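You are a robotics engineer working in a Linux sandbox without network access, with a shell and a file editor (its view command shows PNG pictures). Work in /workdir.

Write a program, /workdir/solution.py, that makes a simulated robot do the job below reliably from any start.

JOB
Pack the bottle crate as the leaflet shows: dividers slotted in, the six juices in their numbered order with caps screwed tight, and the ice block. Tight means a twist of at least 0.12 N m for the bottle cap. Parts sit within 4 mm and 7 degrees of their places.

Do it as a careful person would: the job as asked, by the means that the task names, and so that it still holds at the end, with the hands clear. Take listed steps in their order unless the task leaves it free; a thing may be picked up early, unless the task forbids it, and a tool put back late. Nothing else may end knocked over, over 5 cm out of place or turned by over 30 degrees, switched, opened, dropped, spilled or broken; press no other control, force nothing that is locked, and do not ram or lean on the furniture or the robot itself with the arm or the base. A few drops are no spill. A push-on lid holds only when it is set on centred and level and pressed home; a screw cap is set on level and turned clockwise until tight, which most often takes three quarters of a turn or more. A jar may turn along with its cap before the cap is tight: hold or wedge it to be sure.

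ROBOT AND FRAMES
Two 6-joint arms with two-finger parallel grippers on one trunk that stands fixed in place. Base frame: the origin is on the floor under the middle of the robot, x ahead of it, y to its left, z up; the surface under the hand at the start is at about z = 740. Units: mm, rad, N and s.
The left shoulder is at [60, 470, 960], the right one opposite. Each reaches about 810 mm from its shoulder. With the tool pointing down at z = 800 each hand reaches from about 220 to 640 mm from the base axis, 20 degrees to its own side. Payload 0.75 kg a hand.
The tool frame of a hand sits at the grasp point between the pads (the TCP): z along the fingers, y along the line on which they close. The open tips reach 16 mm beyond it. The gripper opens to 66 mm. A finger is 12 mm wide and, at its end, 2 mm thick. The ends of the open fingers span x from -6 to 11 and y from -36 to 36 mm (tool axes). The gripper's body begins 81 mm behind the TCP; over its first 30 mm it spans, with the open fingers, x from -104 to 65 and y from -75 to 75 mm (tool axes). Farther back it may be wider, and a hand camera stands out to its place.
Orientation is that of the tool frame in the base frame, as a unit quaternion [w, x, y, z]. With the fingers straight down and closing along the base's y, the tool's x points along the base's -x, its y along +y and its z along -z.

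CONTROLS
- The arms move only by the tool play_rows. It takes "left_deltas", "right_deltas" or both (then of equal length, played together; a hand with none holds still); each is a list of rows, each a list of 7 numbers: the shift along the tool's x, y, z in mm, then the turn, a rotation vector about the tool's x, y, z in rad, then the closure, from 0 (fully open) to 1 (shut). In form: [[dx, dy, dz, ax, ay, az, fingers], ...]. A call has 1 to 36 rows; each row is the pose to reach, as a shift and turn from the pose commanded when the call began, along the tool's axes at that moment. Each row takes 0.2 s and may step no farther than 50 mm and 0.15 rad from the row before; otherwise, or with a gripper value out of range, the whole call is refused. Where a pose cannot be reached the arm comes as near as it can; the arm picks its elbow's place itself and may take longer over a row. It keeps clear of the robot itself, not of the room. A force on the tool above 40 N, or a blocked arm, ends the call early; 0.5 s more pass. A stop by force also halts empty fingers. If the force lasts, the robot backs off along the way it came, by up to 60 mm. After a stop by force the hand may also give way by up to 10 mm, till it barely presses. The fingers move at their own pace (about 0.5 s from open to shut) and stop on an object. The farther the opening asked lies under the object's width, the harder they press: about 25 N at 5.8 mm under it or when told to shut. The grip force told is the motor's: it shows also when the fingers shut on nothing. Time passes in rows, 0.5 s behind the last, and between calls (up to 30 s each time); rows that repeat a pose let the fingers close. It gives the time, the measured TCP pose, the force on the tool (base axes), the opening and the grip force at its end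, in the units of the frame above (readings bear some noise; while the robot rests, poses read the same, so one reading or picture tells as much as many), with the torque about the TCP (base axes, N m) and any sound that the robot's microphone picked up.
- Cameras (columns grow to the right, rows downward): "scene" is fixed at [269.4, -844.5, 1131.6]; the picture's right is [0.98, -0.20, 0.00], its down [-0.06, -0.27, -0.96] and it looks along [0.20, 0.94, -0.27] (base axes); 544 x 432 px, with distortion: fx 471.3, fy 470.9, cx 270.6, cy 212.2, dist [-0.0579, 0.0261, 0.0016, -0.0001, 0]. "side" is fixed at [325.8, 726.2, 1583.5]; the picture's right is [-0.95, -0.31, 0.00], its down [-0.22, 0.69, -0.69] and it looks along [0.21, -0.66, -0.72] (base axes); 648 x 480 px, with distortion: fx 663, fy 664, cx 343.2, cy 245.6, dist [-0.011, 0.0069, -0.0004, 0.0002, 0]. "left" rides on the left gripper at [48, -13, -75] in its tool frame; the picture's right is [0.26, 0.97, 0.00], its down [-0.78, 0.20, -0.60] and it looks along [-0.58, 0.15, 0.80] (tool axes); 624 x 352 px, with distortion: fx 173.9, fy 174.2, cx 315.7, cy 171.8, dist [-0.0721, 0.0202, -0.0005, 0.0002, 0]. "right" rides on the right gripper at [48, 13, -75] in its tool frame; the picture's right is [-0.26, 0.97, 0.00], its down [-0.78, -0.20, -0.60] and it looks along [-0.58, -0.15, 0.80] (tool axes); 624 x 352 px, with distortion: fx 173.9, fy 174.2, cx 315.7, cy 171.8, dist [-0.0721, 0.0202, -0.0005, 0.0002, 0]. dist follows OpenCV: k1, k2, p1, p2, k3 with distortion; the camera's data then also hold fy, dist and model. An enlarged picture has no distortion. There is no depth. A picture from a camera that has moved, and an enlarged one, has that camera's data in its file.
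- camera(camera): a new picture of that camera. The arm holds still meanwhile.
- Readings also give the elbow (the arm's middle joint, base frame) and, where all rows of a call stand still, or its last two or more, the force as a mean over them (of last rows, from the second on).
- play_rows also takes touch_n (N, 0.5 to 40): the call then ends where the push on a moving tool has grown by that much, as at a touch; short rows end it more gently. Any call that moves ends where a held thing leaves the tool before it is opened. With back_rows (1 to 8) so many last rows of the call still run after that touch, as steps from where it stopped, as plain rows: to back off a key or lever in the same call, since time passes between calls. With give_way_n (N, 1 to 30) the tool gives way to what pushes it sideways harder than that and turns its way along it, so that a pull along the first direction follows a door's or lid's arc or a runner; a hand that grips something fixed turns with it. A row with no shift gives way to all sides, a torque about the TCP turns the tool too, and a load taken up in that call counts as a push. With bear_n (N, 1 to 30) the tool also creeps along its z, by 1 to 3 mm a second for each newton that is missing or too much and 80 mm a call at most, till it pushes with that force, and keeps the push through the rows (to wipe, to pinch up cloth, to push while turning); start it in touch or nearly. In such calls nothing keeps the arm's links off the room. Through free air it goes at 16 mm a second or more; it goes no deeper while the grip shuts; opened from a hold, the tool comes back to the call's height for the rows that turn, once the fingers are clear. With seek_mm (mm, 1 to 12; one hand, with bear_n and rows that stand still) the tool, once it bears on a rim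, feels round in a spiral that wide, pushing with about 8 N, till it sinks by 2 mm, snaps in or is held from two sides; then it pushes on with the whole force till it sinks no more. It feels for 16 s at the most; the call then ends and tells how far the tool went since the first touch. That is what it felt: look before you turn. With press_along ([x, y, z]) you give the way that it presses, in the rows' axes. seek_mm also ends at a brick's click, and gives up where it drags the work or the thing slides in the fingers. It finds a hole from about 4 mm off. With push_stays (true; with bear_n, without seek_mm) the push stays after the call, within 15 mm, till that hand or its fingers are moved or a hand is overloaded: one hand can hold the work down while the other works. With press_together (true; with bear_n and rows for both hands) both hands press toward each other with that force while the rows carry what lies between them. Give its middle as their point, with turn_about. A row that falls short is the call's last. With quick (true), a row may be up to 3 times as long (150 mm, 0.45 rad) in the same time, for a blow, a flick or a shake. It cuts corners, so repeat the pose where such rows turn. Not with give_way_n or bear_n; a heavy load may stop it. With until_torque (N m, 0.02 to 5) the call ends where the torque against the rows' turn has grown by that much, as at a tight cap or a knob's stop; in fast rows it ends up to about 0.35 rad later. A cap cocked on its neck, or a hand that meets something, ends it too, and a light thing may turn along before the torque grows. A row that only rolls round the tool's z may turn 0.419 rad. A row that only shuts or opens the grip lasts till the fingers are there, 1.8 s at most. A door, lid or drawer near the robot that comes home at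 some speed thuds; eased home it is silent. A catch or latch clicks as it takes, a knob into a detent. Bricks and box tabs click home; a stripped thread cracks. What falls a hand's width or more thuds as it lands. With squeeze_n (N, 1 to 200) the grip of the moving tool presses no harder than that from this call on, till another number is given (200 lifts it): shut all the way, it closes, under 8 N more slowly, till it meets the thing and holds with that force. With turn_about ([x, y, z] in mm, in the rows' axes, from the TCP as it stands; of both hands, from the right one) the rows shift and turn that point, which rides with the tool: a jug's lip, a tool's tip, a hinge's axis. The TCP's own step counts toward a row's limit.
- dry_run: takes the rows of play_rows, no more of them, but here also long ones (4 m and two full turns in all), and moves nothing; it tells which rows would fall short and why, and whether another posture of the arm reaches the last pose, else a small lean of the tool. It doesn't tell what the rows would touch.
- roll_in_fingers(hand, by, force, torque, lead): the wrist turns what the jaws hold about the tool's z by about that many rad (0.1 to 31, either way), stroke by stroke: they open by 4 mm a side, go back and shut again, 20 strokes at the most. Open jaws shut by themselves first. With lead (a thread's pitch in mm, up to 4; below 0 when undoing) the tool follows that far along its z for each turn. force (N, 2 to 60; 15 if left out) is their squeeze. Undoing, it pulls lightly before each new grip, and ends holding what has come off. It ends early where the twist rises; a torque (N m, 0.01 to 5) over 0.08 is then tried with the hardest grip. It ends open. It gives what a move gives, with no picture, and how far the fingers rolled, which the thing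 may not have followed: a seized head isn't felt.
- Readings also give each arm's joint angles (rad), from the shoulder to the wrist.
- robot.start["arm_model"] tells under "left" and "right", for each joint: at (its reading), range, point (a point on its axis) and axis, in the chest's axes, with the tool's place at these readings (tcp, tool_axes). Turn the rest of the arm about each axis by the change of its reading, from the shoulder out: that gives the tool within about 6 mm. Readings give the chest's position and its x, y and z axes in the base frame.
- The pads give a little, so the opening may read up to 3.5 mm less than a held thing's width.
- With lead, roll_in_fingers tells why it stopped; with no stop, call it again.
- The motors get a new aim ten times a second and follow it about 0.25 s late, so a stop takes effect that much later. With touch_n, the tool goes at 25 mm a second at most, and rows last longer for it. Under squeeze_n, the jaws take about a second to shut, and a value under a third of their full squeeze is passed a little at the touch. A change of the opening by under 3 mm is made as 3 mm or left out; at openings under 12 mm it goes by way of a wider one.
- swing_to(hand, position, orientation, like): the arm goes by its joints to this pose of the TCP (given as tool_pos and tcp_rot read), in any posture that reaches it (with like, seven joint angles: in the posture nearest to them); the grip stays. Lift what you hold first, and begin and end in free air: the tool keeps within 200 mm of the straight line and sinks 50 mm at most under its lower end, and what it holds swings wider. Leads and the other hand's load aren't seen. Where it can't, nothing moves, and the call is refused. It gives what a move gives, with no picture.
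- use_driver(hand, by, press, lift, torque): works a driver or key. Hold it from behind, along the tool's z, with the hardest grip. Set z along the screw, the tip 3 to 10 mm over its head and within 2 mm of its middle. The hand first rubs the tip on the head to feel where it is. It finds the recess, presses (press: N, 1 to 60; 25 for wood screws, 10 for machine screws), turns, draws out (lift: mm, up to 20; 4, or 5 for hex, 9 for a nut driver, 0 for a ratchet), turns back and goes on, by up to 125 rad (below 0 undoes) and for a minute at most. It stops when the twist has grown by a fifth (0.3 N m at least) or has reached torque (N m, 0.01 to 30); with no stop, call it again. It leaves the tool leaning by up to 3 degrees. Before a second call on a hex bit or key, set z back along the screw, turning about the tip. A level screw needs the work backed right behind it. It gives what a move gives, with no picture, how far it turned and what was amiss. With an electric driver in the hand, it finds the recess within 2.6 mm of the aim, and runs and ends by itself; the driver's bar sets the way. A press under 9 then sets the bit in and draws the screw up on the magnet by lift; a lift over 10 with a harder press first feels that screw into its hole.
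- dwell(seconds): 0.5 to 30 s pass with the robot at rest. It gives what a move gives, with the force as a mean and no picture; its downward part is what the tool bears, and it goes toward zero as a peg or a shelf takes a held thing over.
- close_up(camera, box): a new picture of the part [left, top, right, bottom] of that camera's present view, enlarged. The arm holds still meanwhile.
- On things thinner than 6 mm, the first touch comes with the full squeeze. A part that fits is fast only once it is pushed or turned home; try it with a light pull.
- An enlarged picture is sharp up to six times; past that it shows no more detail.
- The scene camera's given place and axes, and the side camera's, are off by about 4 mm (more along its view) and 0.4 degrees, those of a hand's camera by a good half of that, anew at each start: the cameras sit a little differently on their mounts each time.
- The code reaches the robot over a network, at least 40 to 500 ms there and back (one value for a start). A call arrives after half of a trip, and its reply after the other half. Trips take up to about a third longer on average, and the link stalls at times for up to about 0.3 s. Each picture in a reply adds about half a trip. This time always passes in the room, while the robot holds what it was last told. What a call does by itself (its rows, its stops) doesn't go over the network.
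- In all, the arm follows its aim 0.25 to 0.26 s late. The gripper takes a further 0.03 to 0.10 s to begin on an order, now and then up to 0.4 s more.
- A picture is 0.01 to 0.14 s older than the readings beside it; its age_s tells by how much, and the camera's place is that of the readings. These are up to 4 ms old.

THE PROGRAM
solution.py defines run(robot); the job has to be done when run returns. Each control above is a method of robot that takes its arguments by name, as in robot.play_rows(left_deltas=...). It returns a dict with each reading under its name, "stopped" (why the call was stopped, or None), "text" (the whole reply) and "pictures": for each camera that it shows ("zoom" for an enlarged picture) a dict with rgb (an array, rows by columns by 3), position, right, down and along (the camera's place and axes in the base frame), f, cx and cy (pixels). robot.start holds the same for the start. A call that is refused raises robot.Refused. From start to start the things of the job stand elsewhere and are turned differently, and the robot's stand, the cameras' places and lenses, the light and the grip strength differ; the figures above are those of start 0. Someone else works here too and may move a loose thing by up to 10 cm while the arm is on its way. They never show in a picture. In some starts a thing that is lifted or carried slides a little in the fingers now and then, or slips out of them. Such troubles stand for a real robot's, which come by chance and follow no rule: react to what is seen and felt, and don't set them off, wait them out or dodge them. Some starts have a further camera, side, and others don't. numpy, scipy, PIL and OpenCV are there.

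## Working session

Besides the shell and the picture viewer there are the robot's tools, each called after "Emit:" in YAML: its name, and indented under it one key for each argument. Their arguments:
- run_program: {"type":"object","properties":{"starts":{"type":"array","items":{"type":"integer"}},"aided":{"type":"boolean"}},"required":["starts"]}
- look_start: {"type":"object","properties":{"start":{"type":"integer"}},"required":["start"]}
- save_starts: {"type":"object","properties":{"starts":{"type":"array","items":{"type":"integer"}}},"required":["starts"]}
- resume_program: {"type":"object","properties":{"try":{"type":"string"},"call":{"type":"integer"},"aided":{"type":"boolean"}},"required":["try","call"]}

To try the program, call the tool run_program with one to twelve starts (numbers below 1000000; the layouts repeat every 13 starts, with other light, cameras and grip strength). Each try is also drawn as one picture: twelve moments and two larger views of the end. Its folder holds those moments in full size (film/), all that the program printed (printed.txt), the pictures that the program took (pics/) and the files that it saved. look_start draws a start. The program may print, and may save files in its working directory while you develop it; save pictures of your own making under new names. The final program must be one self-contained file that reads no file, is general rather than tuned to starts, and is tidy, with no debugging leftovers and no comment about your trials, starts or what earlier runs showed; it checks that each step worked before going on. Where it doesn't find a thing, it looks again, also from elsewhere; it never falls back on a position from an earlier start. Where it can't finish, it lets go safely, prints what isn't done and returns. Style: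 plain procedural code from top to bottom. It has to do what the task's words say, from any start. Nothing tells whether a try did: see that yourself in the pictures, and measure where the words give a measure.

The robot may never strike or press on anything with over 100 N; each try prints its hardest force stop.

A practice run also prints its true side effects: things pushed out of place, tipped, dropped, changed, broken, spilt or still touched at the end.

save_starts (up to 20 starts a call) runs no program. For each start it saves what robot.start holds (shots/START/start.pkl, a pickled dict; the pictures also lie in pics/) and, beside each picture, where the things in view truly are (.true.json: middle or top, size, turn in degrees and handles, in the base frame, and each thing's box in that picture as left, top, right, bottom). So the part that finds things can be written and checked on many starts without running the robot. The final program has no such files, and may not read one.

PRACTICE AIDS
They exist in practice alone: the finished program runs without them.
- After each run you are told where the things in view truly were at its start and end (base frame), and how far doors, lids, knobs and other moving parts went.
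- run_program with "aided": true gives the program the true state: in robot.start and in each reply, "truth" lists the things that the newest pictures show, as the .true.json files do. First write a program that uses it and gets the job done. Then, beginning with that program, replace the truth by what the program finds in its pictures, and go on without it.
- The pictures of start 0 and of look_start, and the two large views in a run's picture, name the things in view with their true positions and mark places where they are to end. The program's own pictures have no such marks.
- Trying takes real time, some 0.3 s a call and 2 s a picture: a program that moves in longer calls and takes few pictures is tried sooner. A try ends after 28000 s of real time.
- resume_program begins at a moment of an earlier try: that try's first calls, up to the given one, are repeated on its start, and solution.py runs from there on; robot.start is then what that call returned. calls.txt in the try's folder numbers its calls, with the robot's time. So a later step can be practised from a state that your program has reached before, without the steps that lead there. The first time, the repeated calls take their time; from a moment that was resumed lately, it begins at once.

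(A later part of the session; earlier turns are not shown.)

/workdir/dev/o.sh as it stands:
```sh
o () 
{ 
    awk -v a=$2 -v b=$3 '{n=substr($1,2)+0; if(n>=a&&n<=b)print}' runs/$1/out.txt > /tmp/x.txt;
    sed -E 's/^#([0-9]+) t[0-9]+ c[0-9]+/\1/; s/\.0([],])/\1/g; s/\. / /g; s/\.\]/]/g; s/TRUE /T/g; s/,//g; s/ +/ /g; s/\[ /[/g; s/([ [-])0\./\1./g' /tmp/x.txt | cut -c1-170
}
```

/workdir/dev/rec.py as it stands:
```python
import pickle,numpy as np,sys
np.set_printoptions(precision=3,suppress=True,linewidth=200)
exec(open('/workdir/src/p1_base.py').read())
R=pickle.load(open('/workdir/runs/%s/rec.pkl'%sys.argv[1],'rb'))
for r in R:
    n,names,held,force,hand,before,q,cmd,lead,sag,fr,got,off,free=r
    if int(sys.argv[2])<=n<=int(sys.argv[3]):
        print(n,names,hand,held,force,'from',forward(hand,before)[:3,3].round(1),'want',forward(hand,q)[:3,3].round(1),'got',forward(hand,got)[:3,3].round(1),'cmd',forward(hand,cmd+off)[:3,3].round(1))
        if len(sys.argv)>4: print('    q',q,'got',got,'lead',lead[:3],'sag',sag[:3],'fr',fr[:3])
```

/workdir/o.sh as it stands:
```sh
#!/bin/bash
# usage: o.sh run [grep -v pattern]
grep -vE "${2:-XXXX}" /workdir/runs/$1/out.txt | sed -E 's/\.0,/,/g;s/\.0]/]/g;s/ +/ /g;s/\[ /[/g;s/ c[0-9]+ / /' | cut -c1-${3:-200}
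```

View /workdir/m.png

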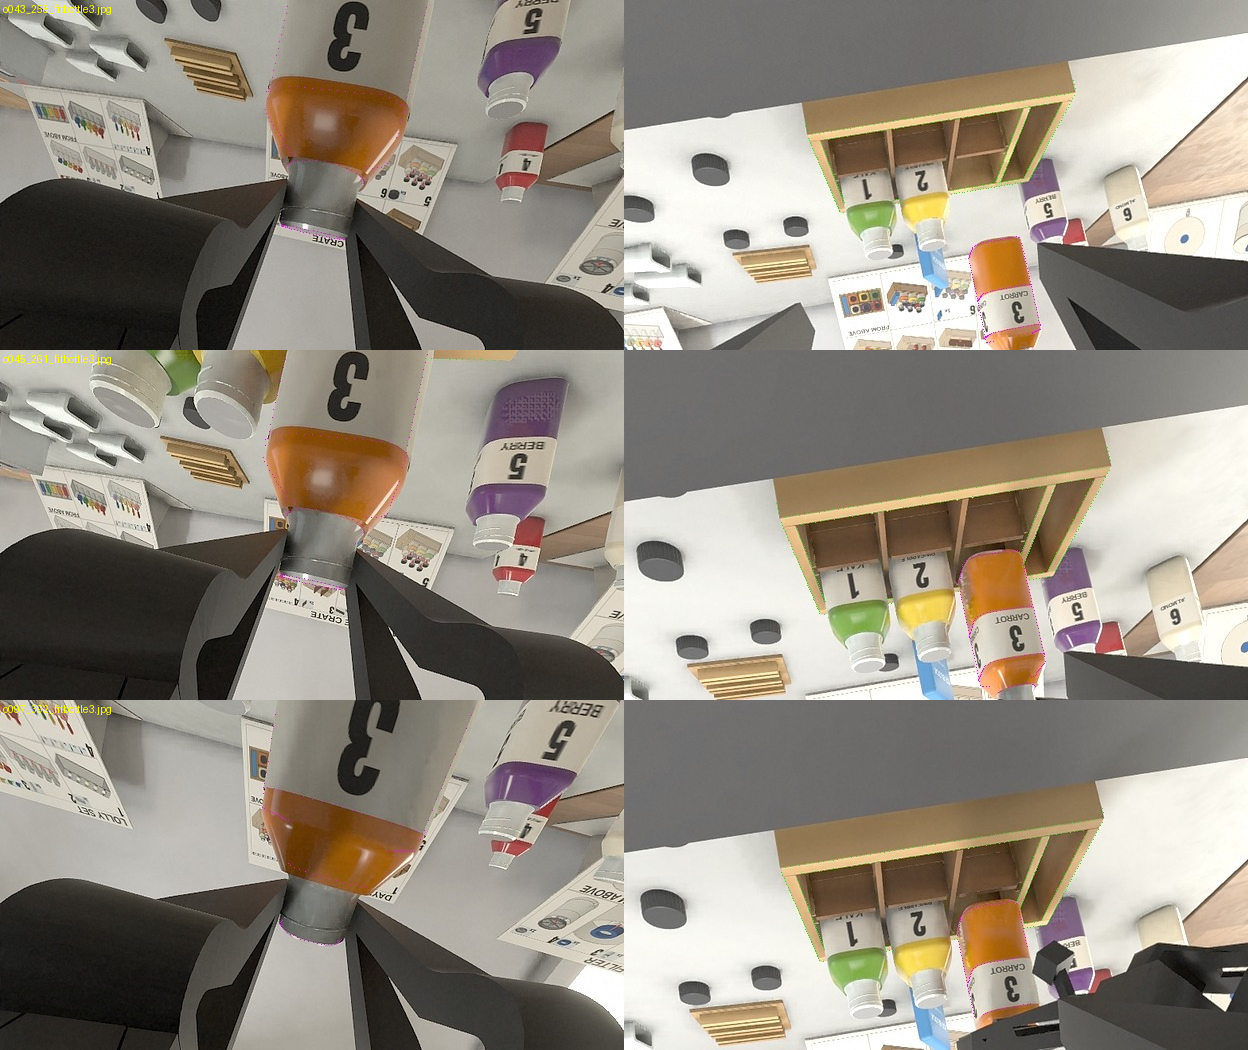

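```bash
cd /workdir; python3 dev/rec.py 043_start37 392 404 v; grep -h "plan bottle" runs/04[013]_*/out.txt | awk '{print $9}' | sort -n | uniq -c
```

```text
393 ['slide', 'carry', 'lower'] left bottle 3 [0.9, 3.8, 9.8] from [313.5 -21.9 939.1] want [313.3 -21.7 917.2] got [316.2 -21.7 926.2] cmd [313.8 -23.8 921.3]
    q [ 1.434  0.665  1.623 -1.613  1.173  2.254] got [ 1.429  0.651  1.625 -1.627  1.174  2.255] lead [-1.  1.  1.] sag [0.    0.023 0.008] fr [0.002 0.017 0.005]
394 ['slide', 'carry', 'enter'] left bottle 3 [0.7, -4.9, -5.5] from [316.2 -21.7 926.2] want [316.2 -21.7 942.1] got [315.6 -20.5 941. ] cmd [315.4 -25.6 965.6]
    q [ 1.429  0.617  1.622 -1.612  1.172  2.215] got [ 1.429  0.614  1.624 -1.599  1.169  2.218] lead [ 1. -1. -1.] sag [0.    0.023 0.008] fr [0.002 0.017 0.006]
395 ['slide', 'back_off', 'recover'] left bottle 3 [-0.8, -1.4, -5.3] from [315.6 -20.5 941. ] want [ 315.6  -20.5 1006.8] got [ 314.5  -20.3 1004.2] cmd [ 314.9  -20.6 1031.1]
    q [ 1.429  0.493  1.582 -1.529  1.17   2.04 ] got [ 1.43   0.491  1.584 -1.515  1.162  2.04 ] lead [ 0.718 -1.    -1.   ] sag [0.    0.022 0.009] fr [0.002 0.017 0.006]
397 ['travel', 'set_down', 'put_back'] left bottle 3 [-3.9, 4.9, 0.9] from [ 314.5  -20.3 1004.6] want [604.   63.8 887. ] got [606.1  66.7 884.3] cmd [607.6  61.6 899.2]
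    q [ 0.796  0.862  1.354 -2.124  0.664  2.376] got [ 0.79   0.863  1.353 -2.117  0.654  2.373] lead [-1.  1. -1.] sag [0.    0.027 0.009] fr [0.002 0.02  0.006]
399 ['slide', 'carry', 'set_down'] left bottle 3 [0.2, -0.6, 3.7] from [606.1  66.7 884.3] want [603.9  63.8 869.6] got [603.3  55.4 888.7] cmd [605.5  63.2 876.6]
    q [ 0.784  0.906  1.376 -2.307  0.708  2.537] got [ 0.792  0.883  1.364 -2.308  0.701  2.539] lead [-1.  1.  1.] sag [0.    0.027 0.009] fr [0.002 0.02  0.006]
400 ['slide', 'carry', 'set_down'] left bottle 3 [-3.0, 4.5, 6.7] from [603.3  55.4 888.7] want [603.9  63.8 859.6] got [605.3  55.3 892.6] cmd [605.4  63.4 865.5]
    q [ 0.784  0.929  1.368 -2.321  0.719  2.555] got [ 0.792  0.889  1.356 -2.322  0.722  2.55 ] lead [-1.  1.  1.] sag [0.    0.027 0.009] fr [0.002 0.021 0.006]
402 ['slide', 'let_go', 'set_down'] left None [4.2, -5.1, -4.2] from [606.3  55.7 893. ] want [563.3  68.1 898.2] got [562.4  68.3 897.1] cmd [564.2  65.1 924.1]
    q [ 0.838  0.78   1.568 -2.341  0.822  2.623] got [ 0.838  0.779  1.572 -2.343  0.823  2.626] lead [ 1. -1.  1.] sag [0.    0.022 0.007] fr [0.002 0.017 0.005]
     17 0.00
     15 12.00
     12 24.00
     12 35.00
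      2 45.00
      3 54.00
```

```bash
cd /workdir; cat src/p3_fit.py
```

```text
# ---------------------------------------------------------------- fitting shapes to pictures
# A view is a picture with its camera's pose "T"; a thing has a "kind" and a pose "T".
# Both carry "slack": how far (mm, rad) the fit may shift and turn them in their own axes.

STANDING = (8, 8, 0.3, 0.002, 0.002, 0.15)
LOOSE = (8, 8, 8, 0.15, 0.15, 0.15)
BETWEEN_PADS = (8, 0.3, 8, 0.002, 0.15, 0.001)
FIXED = (0.01,) * 3 + (1e-4,) * 3
CALIBRATED = (1.2, 1.2, 1.2, 0.004, 0.004, 0.004)
UNCALIBRATED = (12, 12, 12, 0.07, 0.07, 0.07)


def pixels(view, P):
    Y = apply(inv(view["T"]), P)
    return Y[..., :2] / np.maximum(Y[..., 2:], 1.0) * view["f"] + view["c"], Y


def in_frame(view, u, Y, margin=3):
    h, w = view["rgb"].shape[:2]
    return (Y[..., 2] > 20) & (u[..., 0] > margin) & (u[..., 0] < w - 1 - margin) & (u[..., 1] > margin) & (u[..., 1] < h - 1 - margin)


def grid_pixels(view, grid, P):
    """Row and column, in the picture with a rim of one pixel, of the points P shifted to each place of the grid."""
    back = inv(view["T"])
    x, y, z = apply(back, grid).T.astype(np.float32)[..., None] + (back[:3, :3] @ P.T).astype(np.float32)[:, None]
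    scale = np.float32(view["f"]) / np.maximum(z, np.float32(0.01))
    return tuple(np.clip(v * scale + np.float32(c + 1.5), 0, size + 1).astype(np.int32)
                 for v, c, size in zip((y, x), view["c"][::-1], view["rgb"].shape))


def lookup(image, u):
    u = np.asarray(u, np.float32)
    return cv2.remap(image, u[..., 0], u[..., 1], cv2.INTER_LINEAR, borderValue=0)


def gradients(view):
    if "gradients" not in view:
        soft = np.log(cv2.GaussianBlur(view["rgb"].astype(np.float32), (0, 0), 0.8) + 25)
        view["gradients"] = cv2.Sobel(soft, cv2.CV_32F, 1, 0) / 8, cv2.Sobel(soft, cv2.CV_32F, 0, 1) / 8
    return view["gradients"]


def hidden(P, eye, T, blocks, shrink=0.3):
    """Which points have one of the blocks between them and the eye."""
    back = inv(T)
    eye = apply(back, eye)
    d = (apply(back, P) - eye).T[:, None]
    d = 1 / np.where(np.abs(d) < 1e-9, 1e-9, d).astype(np.float32)
    a, b = ((side - eye).T[..., None].astype(np.float32) * d for side in (blocks[:, 0] + shrink, blocks[:, 1] - shrink))
    enter, leave = np.minimum(a, b).max(0), np.maximum(a, b).min(0)
    return ((np.minimum(leave, 1) > enter) & (leave > 0)).any(0)


def unhidden(view, P, others):
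    """Which points lie in the picture and not behind the robot's platform, its hands or the other things."""
    eye = view["T"][:3, 3]
    seen = in_frame(view, *pixels(view, P))
    if eye[0] < PLATFORM[0]:
        seen &= (P[:, 2] - eye[2]) * (PLATFORM[0] - eye[0]) > (PLATFORM[1] - eye[2]) * (P[:, 0] - eye[0])
    for T, blocks in view["hands"]:
        seen[seen] = ~hidden(P[seen], eye, view["T"] @ T, blocks, -1.0)
    if seen.any():
        middle = P.mean(0)
        ray, size = middle - eye, np.linalg.norm(P - middle, axis=1).max()
        for other in others:
            d = other["T"][:3, 3] + other["T"][:3, 2] * HEIGHT[other["kind"]] / 2 - eye
            if norm(d - ray * min(max(d @ ray / (ray @ ray), 0), 1)) < size + EXTENT[other["kind"]]:
                seen[seen] = ~hidden(P[seen], eye, other["T"], SOLIDS[other["kind"]])
    return seen


def seen_edges(view, thing, others):
    edges = thing["edges"] if "edges" in thing else edges_of(thing["kind"], apply(inv(thing["T"]), view["T"][:3, 3]))
    return edges[unhidden(view, apply(thing["T"], edges[:, :3]), others)]


def project_edges(view, T, edges):
    P = apply(T, edges[:, :3])
    u, Y = pixels(view, P)
    t = pixels(view, P + 0.5 * edges[:, 3:] @ T[:3, :3].T)[0] - u
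    t /= np.linalg.norm(t, axis=1, keepdims=True) + 1e-9
    return P, Y, u, np.c_[-t[:, 1], t[:, 0]]


def match_edges(view, u, n, reach):
    """Distance along each normal to the likeliest edge of that direction, and that edge's strength."""
    s = np.arange(-reach, reach + 0.01, 0.5 if reach < 7 else 1.0)
    gx, gy = (lookup(g, u[:, None] + s[None, :, None] * n[:, None]) for g in gradients(view))
    nx, ny = n[:, None, :1].astype(np.float32), n[:, None, 1:].astype(np.float32)
    across, along = (np.sqrt(g * g @ np.ones(3, np.float32)) for g in (gx * nx + gy * ny, gy * nx - gx * ny))
    strength = np.maximum(across - along, 0)
    strength[:, 1:-1] *= (across[:, 1:-1] >= across[:, :-2]) & (across[:, 1:-1] > across[:, 2:])
    strength[:, [0, -1]] = 0
    merit = np.minimum(strength, 0.05 + 0.1 * strength) * np.exp(-0.5 * (s / (0.7 * reach)) ** 2)
    i, j = np.arange(len(u)), np.clip(merit.argmax(1), 1, len(s) - 2)
    curve = np.minimum(across[i, j - 1] - 2 * across[i, j] + across[i, j + 1], -1e-9)
    return s[j] + (s[1] - s[0]) * np.clip(0.5 * (across[i, j - 1] - across[i, j + 1]) / curve, -1, 1), strength[i, j]


def fit(views, things, others=(), reaches=(10, 8, 6, 4, 3, 2.5, 2.5)):
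    """Move views and things, within their slack, till the things' edges lie on the pictures' edges.

    Each thing gets a "score" (the share of its visible edges that was found), a "count" of
    visible edge points and a "spread" (the uncertainty of its pose).
    """
    items = list(views) + list(things)
    others = [t for t in things if t["kind"] in SOLIDS] + [o for o in others if all(o.get("name") != t.get("name") for t in things)]
    pivots = [apply(v["T"], (0, 0, 90)) for v in views] + [apply(t["T"], (0, 0, HEIGHT.get(t["kind"], 0) / 2)) for t in things]
    prior = 1 / np.concatenate([item["slack"] for item in items]) ** 2
    moved, edges, axes = np.zeros(len(prior)), {}, [np.kron(np.eye(2), item["T"][:3, :3]) for item in items]
    for turn, reach in enumerate(reaches):
        rows, errors, weights, owners = [], [], [], []
        for i, view in enumerate(views):
            for k, thing in enumerate(things, len(views)):
                if turn % 3 == 0:
                    edges[i, k] = seen_edges(view, thing, others)
                if len(edges[i, k]) < 3:
                    continue
                P, Y, u, n = project_edges(view, thing["T"], edges[i, k])
                error, strength = match_edges(view, u, n, reach)
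                G = (np.c_[n, -(n * Y[:, :2]).sum(1) / Y[:, 2]] * view["f"] / Y[:, 2:]) @ view["T"][:3, :3].T
                J = np.zeros((len(P), len(prior)))
                J[:, 6 * i:6 * i + 6] = -np.c_[G, cross(P - pivots[i], G)] @ axes[i]
                J[:, 6 * k:6 * k + 6] = np.c_[G, cross(P - pivots[k], G)] @ axes[k]
                rows.append(J)
                errors.append(error)
                weights.append(np.clip((strength - 0.005) / 0.012, 0, 1))
                owners.append(np.full(len(P), k))
        if not rows:
            for thing in things:
                thing.update(score=0.0, count=0, spread=np.array(thing["slack"], float))
            return
        J, error, weight, owner = np.vstack(rows), np.concatenate(errors), np.concatenate(weights), np.concatenate(owners)
        step = np.zeros(len(prior))
        for scale in (0.6, 0.45, 0.35, 0.3):
            w = 0.5 * weight / (1 + ((error - J @ step) / (scale * reach + 0.3)) ** 2) ** 2
            H = (J.T * w) @ J + np.diag(prior)
            step = np.linalg.solve(H, (J.T * w) @ error - prior * moved)
        moved += step
        for k, item in enumerate(items):
            move = axes[k] @ step[6 * k:6 * k + 6]
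            item["T"], pivots[k] = nudge(item["T"], move, pivots[k]), pivots[k] + move[:3]
    found = weight * (np.abs(error - J @ step) < 1.3)
    spread = np.sqrt(np.diag(np.linalg.inv(H)))
    for k, thing in enumerate(things, len(views)):
        count = int((owner == k).sum())
        thing.update(score=float(found[owner == k].sum() / max(count, 20)), count=count, spread=spread[6 * k:6 * k + 6])


def edge_maps(view, blur):
    """Edge strength for eight directions, smeared so that a near miss counts."""
    if ("maps", blur) not in view:
        gx, gy = gradients(view)
        xx, xy, yy = (cv2.transform(p, np.ones((1, 3))) for p in (gx * gx, gx * gy, gy * gy))
        maps = []
        for a in np.arange(8) * PI / 8:
            across = np.maximum(xx * math.cos(a) ** 2 + xy * math.sin(2 * a) + yy * math.sin(a) ** 2, 0)
            strength = np.clip(np.sqrt(across) - 1.5 * np.sqrt(np.maximum(xx + yy - across, 0)) - 0.003, 0, 0.03) / 0.03
            strength = cv2.dilate(strength, np.ones((2 * blur - 1, 2 * blur - 1), np.uint8))
            maps.append(cv2.GaussianBlur(strength, (0, 0), blur))
        maps = np.array(maps)
        view["maps", blur] = np.pad((maps - 0.6 * maps.mean(0)).astype(np.float16), ((0, 0), (1, 1), (1, 1)))
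    return view["maps", blur]


def sweep(views, thing, radius, yaws=(0.0,), others=(), step=2.0, blur=2, keep=3, parts=None):
    """The likeliest poses of a thing, slid over the table within the radius and turned by the yaws."""
    line = np.arange(-(radius // step), radius // step + 1) * step
    grid = np.array([(x, y, 0) for x in line for y in line if x * x + y * y <= radius ** 2 + 1])
    others = [o for o in others if o.get("name") != thing.get("name")]
    found = []
    for yaw in yaws:
        T = nudge(thing["T"], np.array([0, 0, 0, 0, 0, yaw]), thing["T"][:3, 3])
        group = [dict(kind=kind, T=T @ offset) for kind, offset in parts or [(thing["kind"], np.eye(4))]]
        total, count = np.zeros(len(grid)), 0
        for view in views:
            for member in group:
                edges = seen_edges(view, member, group + others)
                edges = edges[::1 + len(edges) * len(group) // 130]
                if len(edges):
                    P, _, _, n = project_edges(view, member["T"], edges)
                    direction = np.rint(np.arctan2(n[:, 1], n[:, 0]) / (PI / 8)).astype(int) % 8
                    total += edge_maps(view, blur)[(direction, *grid_pixels(view, grid, P))].sum(1, dtype=np.float32)
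                    count += len(edges)
        total /= count + 20
        for _ in range(keep):
            best = total.argmax()
            found.append((total[best], shift(*grid[best]) @ T))
            total[np.linalg.norm(grid - grid[best], axis=1) < 2.5 * step] = -1
    return [T for _, T in sorted(found, key=lambda item: -item[0])[:keep]]
```

```bash
cd /workdir; . dev/o.sh; o 043_start43 480 495;  o 043_start43 680 705; o 043_start43 880 960 | grep -v "refind\|at grip\|shut"; grep -h "plan ice" runs/04[013]_*/out.txt | cut -c1-120 | head -30
```

```text
480 lowered 28.50 [-.8 2.9 -4.8] [-.4 .8 -.2]
481 lowered 16.25 [1 .5 -0 ] [-1.4 3.5 -1.4]
482 lowered 4.00 [.7 .4 4.2] [1.3 -1.1 10.2]
487 seated bottle 6 2 [.9 -2.1 4.2] [-2.3 1.1 -4.2] .57 342 [.2 .4 .4] T[340 -68 810] y64.0 t0 err [-1.8 2.7 4.4] -.5
487 CHECKPOINT bottle 6
487 plan cap 5 right lean .00 cost .33 drop .00 <359.0 -15.5 865.0 y7.8 t0.0> [] draw [0 0 0]
487 plan cap 5 right lean .00 cost .33 drop .00 <359.0 -15.5 865.0 y7.8 t0.0> [] draw [0 0 0]
489 refind cap 5 right <255.8 -208.2 739.8 y90.3 t0.0> .03 103 moved [3.8 -9.3 -.2] T[237 -269 748] y92.0 t0 err [18.8 60.8 -.2] -1.7
489 refind cap 5 right <262.2 -216.9 738.8 y90.3 t0.1> .07 92 moved [10.2 -18 -1.2] T[237 -269 748] y92.0 t0 err [25.2 52.1 -1.2] -1.7
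489 SETBACK Trouble('the cap 5 is not where it was last seen') ['cap_next_bottle2384' 'set_cap_on2274' 'pick1704' 'approach1677']
489 CHECKPOINT setback
681 at grip cap 4 [-.1 1.5 .6] [-.2 -.1 -.2]
682 shut cap 4 31.90 26.70
686 held cap 4 [.9 .68] 2 in hand [-1.3 0 .6] [-0 0 -0] T[384 33 903] y-140.0 t1 err [-1.1 3 .3] 86.6 T[381 37 810] y63.0 t0 err [-.3 .2 2.2] .9
686 line up [-2.3 -.7 5.9] [-.6 .1 0 ]
691 held cap 4 [.88 .72] 2 in hand [-.1 .1 .2] [0 0 -0] T[384 35 896] y-140.0 t0 err [-1.4 3.2 .4] 86.7 T[381 37 810] y63.0 t0 err [-.5 .4 2.8] .6
691 line up [.1 -1.9 -1.8] [-.1 .1 0 ]
694 stage [-.4 -.9 -.9] low [-1 -.1 0 ]
695 stage [-.5 -1.9 2.1] low [-1 -.1 0 ]
696 stage [-1.8 -2.5 3.2] low [-1 -.1 0 ]
697 stage [-1.7 -2.2 4.1] low [-1 -.1 0 ]
698 stage [1.3 -2.1 9.3] low [-1 -.1 0 ]
698 hooked [1.3 -2.1 9.3] [-4.9 4.9 6.5]
700 held cap 4 [.88 .69] 2 in hand [.4 -.1 -.5] [-0 0 0] T[384 32 882] y-140.0 t0 err [-.9 2.9 .8] 86.7 T[381 37 810] y63.0 t0 err [-.1 .4 3.2] .8
700 sits [-2.6 .7 6.3] 1.28
700 SETBACK Trouble('the cap did not go on the bottle 4') ['cap_next_bottle2384' 'set_cap_on2278']
700 CHECKPOINT setback
705 set down cap 4 <495.9 161.5 739.4 y-1.5 t0.3>
880 held cap 5 [.88 .71] 2 in hand [0 .1 0 ] [0 0 -0] T[289 -47 873] y-161.0 t1 err [-1.3 2.5 2 ] 52.5 T[288 -47 810] y-23.0 t1 err [-.7 .7 3 ] -1.4
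880 sits [.7 1.8 -1.4] .53
890 centred [.1 -.4 .2]
899 tight 8.30 [0 .03 .03 .06 .07 .06 .05 .04 .05 .1 .17 .23 .29] z 882.18 [-3.6 8.4 .5]
901 straighten [-.03 -.08]
906 capped bottle 3 2 114.82 .92 .77 T[288 -46 869] y109.0 t0 err [-1.1 1.7 1.5] -46.4 T[288 -46 810] y-23.0 t0 err [-1 1.8 1.7] -4.2 T[329 -20 773] y-113.0 t0 err [-1.5 
906 CHECKPOINT cap 5
906 plan ice right lean .00 cost .20 drop .00 <450.0 -180.0 740.0 y59.6 t0.0> [] draw [0 0 0]
915 held ice [.99] 1 in hand [.2 -.2 -9.2] [-.2 .3 .2] T[444 -184 818] y59.0 t1 err [-.7 2 .3] .3
917 set down ice <449.7 -180.7 740.3 y59.7 t0.2>
919 plan ice right lean .00 cost .08 drop .00 <430.0 -220.0 740.0 y59.7 t0.0> [] draw [0 0 0]
929 held ice [.91] 1 in hand [-.7 -.6 -8.3] [-.4 -.2 0 ] T[431 -222 816] y59.0 t1 err [-.3 1.9 .6] .6
931 set down ice <431.2 -220.1 740.3 y59.6 t0.1>
933 SETBACK Trouble('no hand can put the ice in') ['pack2354' 'take_for_crate2347']
933 CHECKPOINT setback
953 find near crate <327.5 -18.3 740.0 y-113.0 t0.0> [(0.95 1066) (0.95 1066) (0.87 1019) (0.88 1049)] T[329 -20 773] y-113.0 t0 err [-1.5 1.7 0 ] -.0
953 find near rack <603.5 -229.2 739.9 y-100.9 t0.0> [(0.88 1289) (0.88 1289) (0.89 1289) (0.88 1289)] 
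953 found [('crate' [327 -18] 0) ('rack' [604 -229] np.float64(0.72)) ('ice' [431 -220] np.float64(0.78))]
953 CHECKPOINT recovered
953 plan ice right lean .00 cost .08 drop .00 <450.0 -180.0 740.0 y59.8 t0.0> [] draw [0 0 0]
#872 t1433 c271 plan ice right lean 45.00 cost 3.03 drop 0.00 <350.0 -260.0 740.0 y114.7 t0.0> []
#887 t1467 c274 plan ice right lean 0.00 cost 0.93 drop 18.00 <372.3 -117.2 747.2 y23.0 t0.1> []
#883 t1261 c272 plan ice right lean 54.00 cost 3.55 drop 0.00 <470.0 -180.0 740.0 y93.8 t0.0> []
#897 t1283 c274 plan ice right lean 0.00 cost 0.89 drop 18.00 <311.8 -141.2 747.0 y7.8 t0.1> []
#846 t1457 c264 plan ice right lean 24.00 cost 1.97 drop 21.00 <291.4 -121.7 744.9 y172.0 t0.4> []
#848 t1375 c246 plan ice right lean 45.00 cost 2.41 drop 0.00 <290.0 180.0 740.0 y52.5 t0.0> [] draw [-24.8 -16.9   0. ]
#863 t1411 c249 plan ice left lean 0.00 cost 1.06 drop 24.00 <387.0 44.5 746.4 y151.5 t0.3> [] draw [0. 0. 0.]
#827 t1354 c255 plan ice right lean 24.00 cost 1.20 drop 0.00 <470.0 -240.0 740.0 y-1.3 t0.0> [] draw [-7.7 -6.3  0. ]
#841 t1386 c257 plan ice right lean 0.00 cost 0.77 drop 18.00 <261.4 -47.6 746.9 y81.2 t0.2> [] draw [0. 0. 0.]
#906 t1743 c322 plan ice right lean 0.00 cost 0.20 drop 0.00 <450.0 -180.0 740.0 y59.6 t0.0> [] draw [0. 0. 0.]
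#919 t1796 c336 plan ice right lean 0.00 cost 0.08 drop 0.00 <430.0 -220.0 740.0 y59.7 t0.0> [] draw [0. 0. 0.]
#953 t1875 c370 plan ice right lean 0.00 cost 0.08 drop 0.00 <450.0 -180.0 740.0 y59.8 t0.0> [] draw [0. 0. 0.]
#967 t1916 c381 plan ice right lean 0.00 cost 0.09 drop 0.00 <450.0 -220.0 740.0 y59.9 t0.0> [] draw [0. 0. 0.]
#1002 t1993 c419 plan ice right lean 0.00 cost 0.09 drop 0.00 <410.0 -240.0 740.0 y59.9 t0.0> [] draw [0. 0. 0.]
#1016 t2037 c434 plan ice right lean 0.00 cost 0.09 drop 0.00 <450.0 -220.0 740.0 y59.8 t0.0> [] draw [0. 0. 0.]
#1049 t2109 c462 plan ice right lean 0.00 cost 0.09 drop 0.00 <410.0 -240.0 740.0 y60.1 t0.0> [] draw [0. 0. 0.]
#1063 t2149 c472 plan ice right lean 0.00 cost 0.09 drop 0.00 <370.0 -240.0 740.0 y60.2 t0.0> [] draw [0. 0. 0.]
#1097 t2223 c515 plan ice right lean 0.00 cost 0.07 drop 0.00 <330.0 -240.0 740.0 y60.0 t0.0> [] draw [0. 0. 0.]
#1111 t2273 c526 plan ice right lean 0.00 cost 0.07 drop 0.00 <370.0 -240.0 740.0 y59.8 t0.0> [] draw [0. 0. 0.]
#1146 t2346 c556 plan ice right lean 0.00 cost 0.09 drop 0.00 <370.0 -280.0 740.0 y59.3 t0.0> [] draw [0. 0. 0.]
#1159 t2386 c569 plan ice right lean 0.00 cost 0.11 drop 0.00 <370.0 -320.0 740.0 y59.1 t0.0> [] draw [0. 0. 0.]
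#1194 t2466 c609 plan ice right lean 0.00 cost 0.11 drop 0.00 <370.0 -360.0 740.0 y14.4 t0.0> [] draw [0. 0. 0.]
#1208 t2513 c619 plan ice right lean 0.00 cost 0.02 drop 0.00 <330.0 -360.0 740.0 y14.3 t0.0> [] draw [0. 0. 0.]
#1243 t2582 c649 plan ice right lean 0.00 cost 0.01 drop 0.00 <330.0 -400.0 740.0 y14.9 t0.0> [] draw [0. 0. 0.]
#1257 t2625 c656 plan ice right lean 0.00 cost 0.02 drop 0.00 <330.0 -440.0 740.0 y14.9 t0.0> [] draw [0. 0. 0.]
#1292 t2692 c681 plan ice right lean 0.00 cost 0.02 drop 0.00 <350.0 -400.0 740.0 y14.6 t0.0> [] draw [0. 0. 0.]
#1306 t2730 c689 plan ice right lean 0.00 cost 0.02 drop 0.00 <350.0 -440.0 740.0 y14.6 t0.0> [] draw [0. 0. 0.]
#1341 t2797 c716 plan ice right lean 0.00 cost 0.02 drop 0.00 <350.0 -400.0 740.0 y14.4 t0.0> [] draw [0. 0. 0.]
#1355 t2838 c728 plan ice right lean 0.00 cost 0.02 drop 0.00 <350.0 -440.0 740.0 y14.3 t0.0> [] draw [0. 0. 0.]
#856 t1311 c288 plan ice right lean 45.00 cost 3.62 drop 0.00 <450.0 -220.0 740.0 y172.7 t0.0> [] draw [-32.1 -23.9   0.
```

```bash
cd /workdir; cat dev/mock.py
```

```text
exec(open('/workdir/dev/lib.py').read())
import traceback
VERB=False
M={}
_t=trace
def trace(*a):
    if VERB and a[0] in('plan','slide'): _t('   ',*a)
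def note(*a): M['log'].append(' '.join(str(x) for x in a)); VERB and print(*a)
def joints(hand): return M['q'][hand].copy()
def width(hand): return M['w'][hand]
def fix_aim(hand): pass
def follow(hand,path,free=True):
    fn=sys._getframe(1).f_code.co_name
    if fn=='slide': fn=sys._getframe(2).f_code.co_name
    arm=arms[hand]; held=arm['held']
    M['w'][hand]=max(M['w'][hand],0) if arm['closure']==1 else 66*(1-arm['closure'])
    fingers=finger_balls(width(hand))
    if fn!='slide_thing':
      for q in path:
        b=arm_balls(hand,q,fingers); g=min(gap_to_things(b,others_than()),gap_to_room(b))
        if g<1 and fn not in('twist',) and fn!='set_cap_on' and 'hook_over' not in [f.name for f in traceback.extract_stack()]: note('HIT',fn,hand,'%.1f'%g,[t['name'] for t in others_than() if gap_to_things(b,[t])<1]); break
    for q in path:
        g=gap_between_arms(coarse_arm(hand,q),coarse_arm(OTHER[hand],joints(OTHER[hand])))
        if g<5: note('ARMS',fn,hand,'%.0f'%g); break
    M['rows']+=len(path)+3.5
    M['q'][hand]=path[-1]
def set_fingers(hand,opening,**o):
    arms[hand]['closure']=1-opening/66; M['w'][hand]=opening; M['rows']+=6; return opening
def take_hold(hand,name,thickness):
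    arms[hand]['closure']=1;M['w'][hand]=thickness; M['picks'].append(name.replace('bottle ','b').replace('cap ','c').replace('short ','s')+hand[0].upper()+'%d'%round(lean_of(tool(hand))/DEG))
def look_at(hand,name): return True
def look_into_crate(hand,points):
    w=watch(OTHER[hand],points); M['watch'].append(int(w))
    if not w: note('unwatched',arms[hand]['held'])
def measure_held(hand,over_crate=False,bottle=None):
    points = apply(held_things()[0]["T"], THING_BALLS[held_things()[0]["kind"]][::3, :3])
    if bottle: points = np.vstack([points, apply(world[bottle]["T"], NECK_TOP[::2, :3])])
    if over_crate: look_into_crate(hand,points)
    return True
def seat_error(hand,name,seat): return np.eye(4)
link['now']={}
def twist(hand,angle,sink=0.0):
    q=joints(hand); qs=[]
    for f in np.linspace(0,1,int(abs(angle)/0.39)+2): p=q.copy(); p[5]-=SIDE[hand]*angle*f; qs.append(p)
    follow(hand,qs); return 0
def cap_height(*a): return 115.5
def tighten(hand,bottle,turned=0): twist(hand,5.2);twist(hand,-2.2);M['rows']+=150;return 8
def layout(n):
    rng=np.random.default_rng(n); world.clear(); k={'bottle':0,'cap':0}; tt=true_things(n%13)
    for t in tt:
        if t['kind'] in k: k[t['kind']]+=1; t['name']='%s %d'%(t['kind'],k[t['kind']])
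        else: t['name']=t['kind']
        if t['kind'] not in('long','short'): world[t['name']]=t
    L=[t for t in tt if t['kind']=='long'][0]['T']; S=[t for t in tt if t['kind']=='short'][0]['T']
    if (inv(L)@S)[1,3]>0: L=L@upright(0,0,0,PI)
    world['rack']=new_thing('rack','rack',L@shift(0,-36,-6)); M['home']=world['rack']['T']
    for name,y in RACK_SLOTS.items(): world[name]=dict(new_thing(name,name.split()[0],world['rack']['T']@shift(0,y,6)),base='rack',seat=shift(0,y,6))
    def free(name,T):
        b=moved_balls(T,THING_BALLS[name.split()[0]]); return gap_to_things(b,[t for t in others_than(name) if t.get('base')!=name])>12 and b[:,0].min()>215 and b[:,0].max()<760
    while 'cap 6' not in world:
        T=upright(rng.uniform(260,660),rng.uniform(-300,100),740)
        if free('cap 6',T): world['cap 6']=new_thing('cap 6','cap',T)
    if n>=13:
        for name in rng.permutation(BOTTLES+CAPS+['ice','crate','rack']):
            for _ in range(20):
                T=upright(*rng.uniform(-50,50,2),0)@world[name]['T']@upright(0,0,0,rng.uniform(-1,1)*(0.2 if name in('crate','rack') else 3))
                if free(name,T) and (name!='rack' or T[0,3]<670): put_down(str(name),T); break
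    link.update(clutter=None,now={h+'_contact_force':0 for h in SIDE}|{h+'_grip_force':0 for h in SIDE})
    M.update(q={},w={},log=[],rows=0,picks=[],watch=[])
    for h in SIDE:
        arms[h]=dict(offset=np.zeros(6),mount=MOUNT[h],closure=0,held=None,grip=None,aim_known=True); M['q'][h]=inverse(h,resting_pose(h)); M['w'][h]=66
if __name__=='__main__':
  args=sys.argv[1:]
  if 'v' in args: VERB=True; args.remove('v')
  for n in ([int(a) for a in args] if len(args)!=1 or '-' not in args[0] else range(*map(int,args[0].split('-')))):
    layout(n); t=time.process_time(); res='ok'; c0=world['crate']['T']
    try:
        pack_crate()
        for hand in SIDE: travel(hand, resting_pose(hand))
    except Trouble as e: res='FAIL '+str(e); VERB and traceback.print_exc()
    c=world['crate']['T'];r=inv(M['home'])@world['rack']['T']
    from collections import Counter
    print(n,res,'cpu %.0f sim %.0f'%(time.process_time()-t,M['rows']*.2),'crate (%.0f,%.0f,%.0f)'%(*c[:2,3],yaw_of(c)/DEG),'rack %.0f/%.0f'%(norm(r[:3,3]),yaw_of(r)/DEG),len(M['picks']),' '.join(M['picks']),dict(Counter(M['log'])),flush=True)
```

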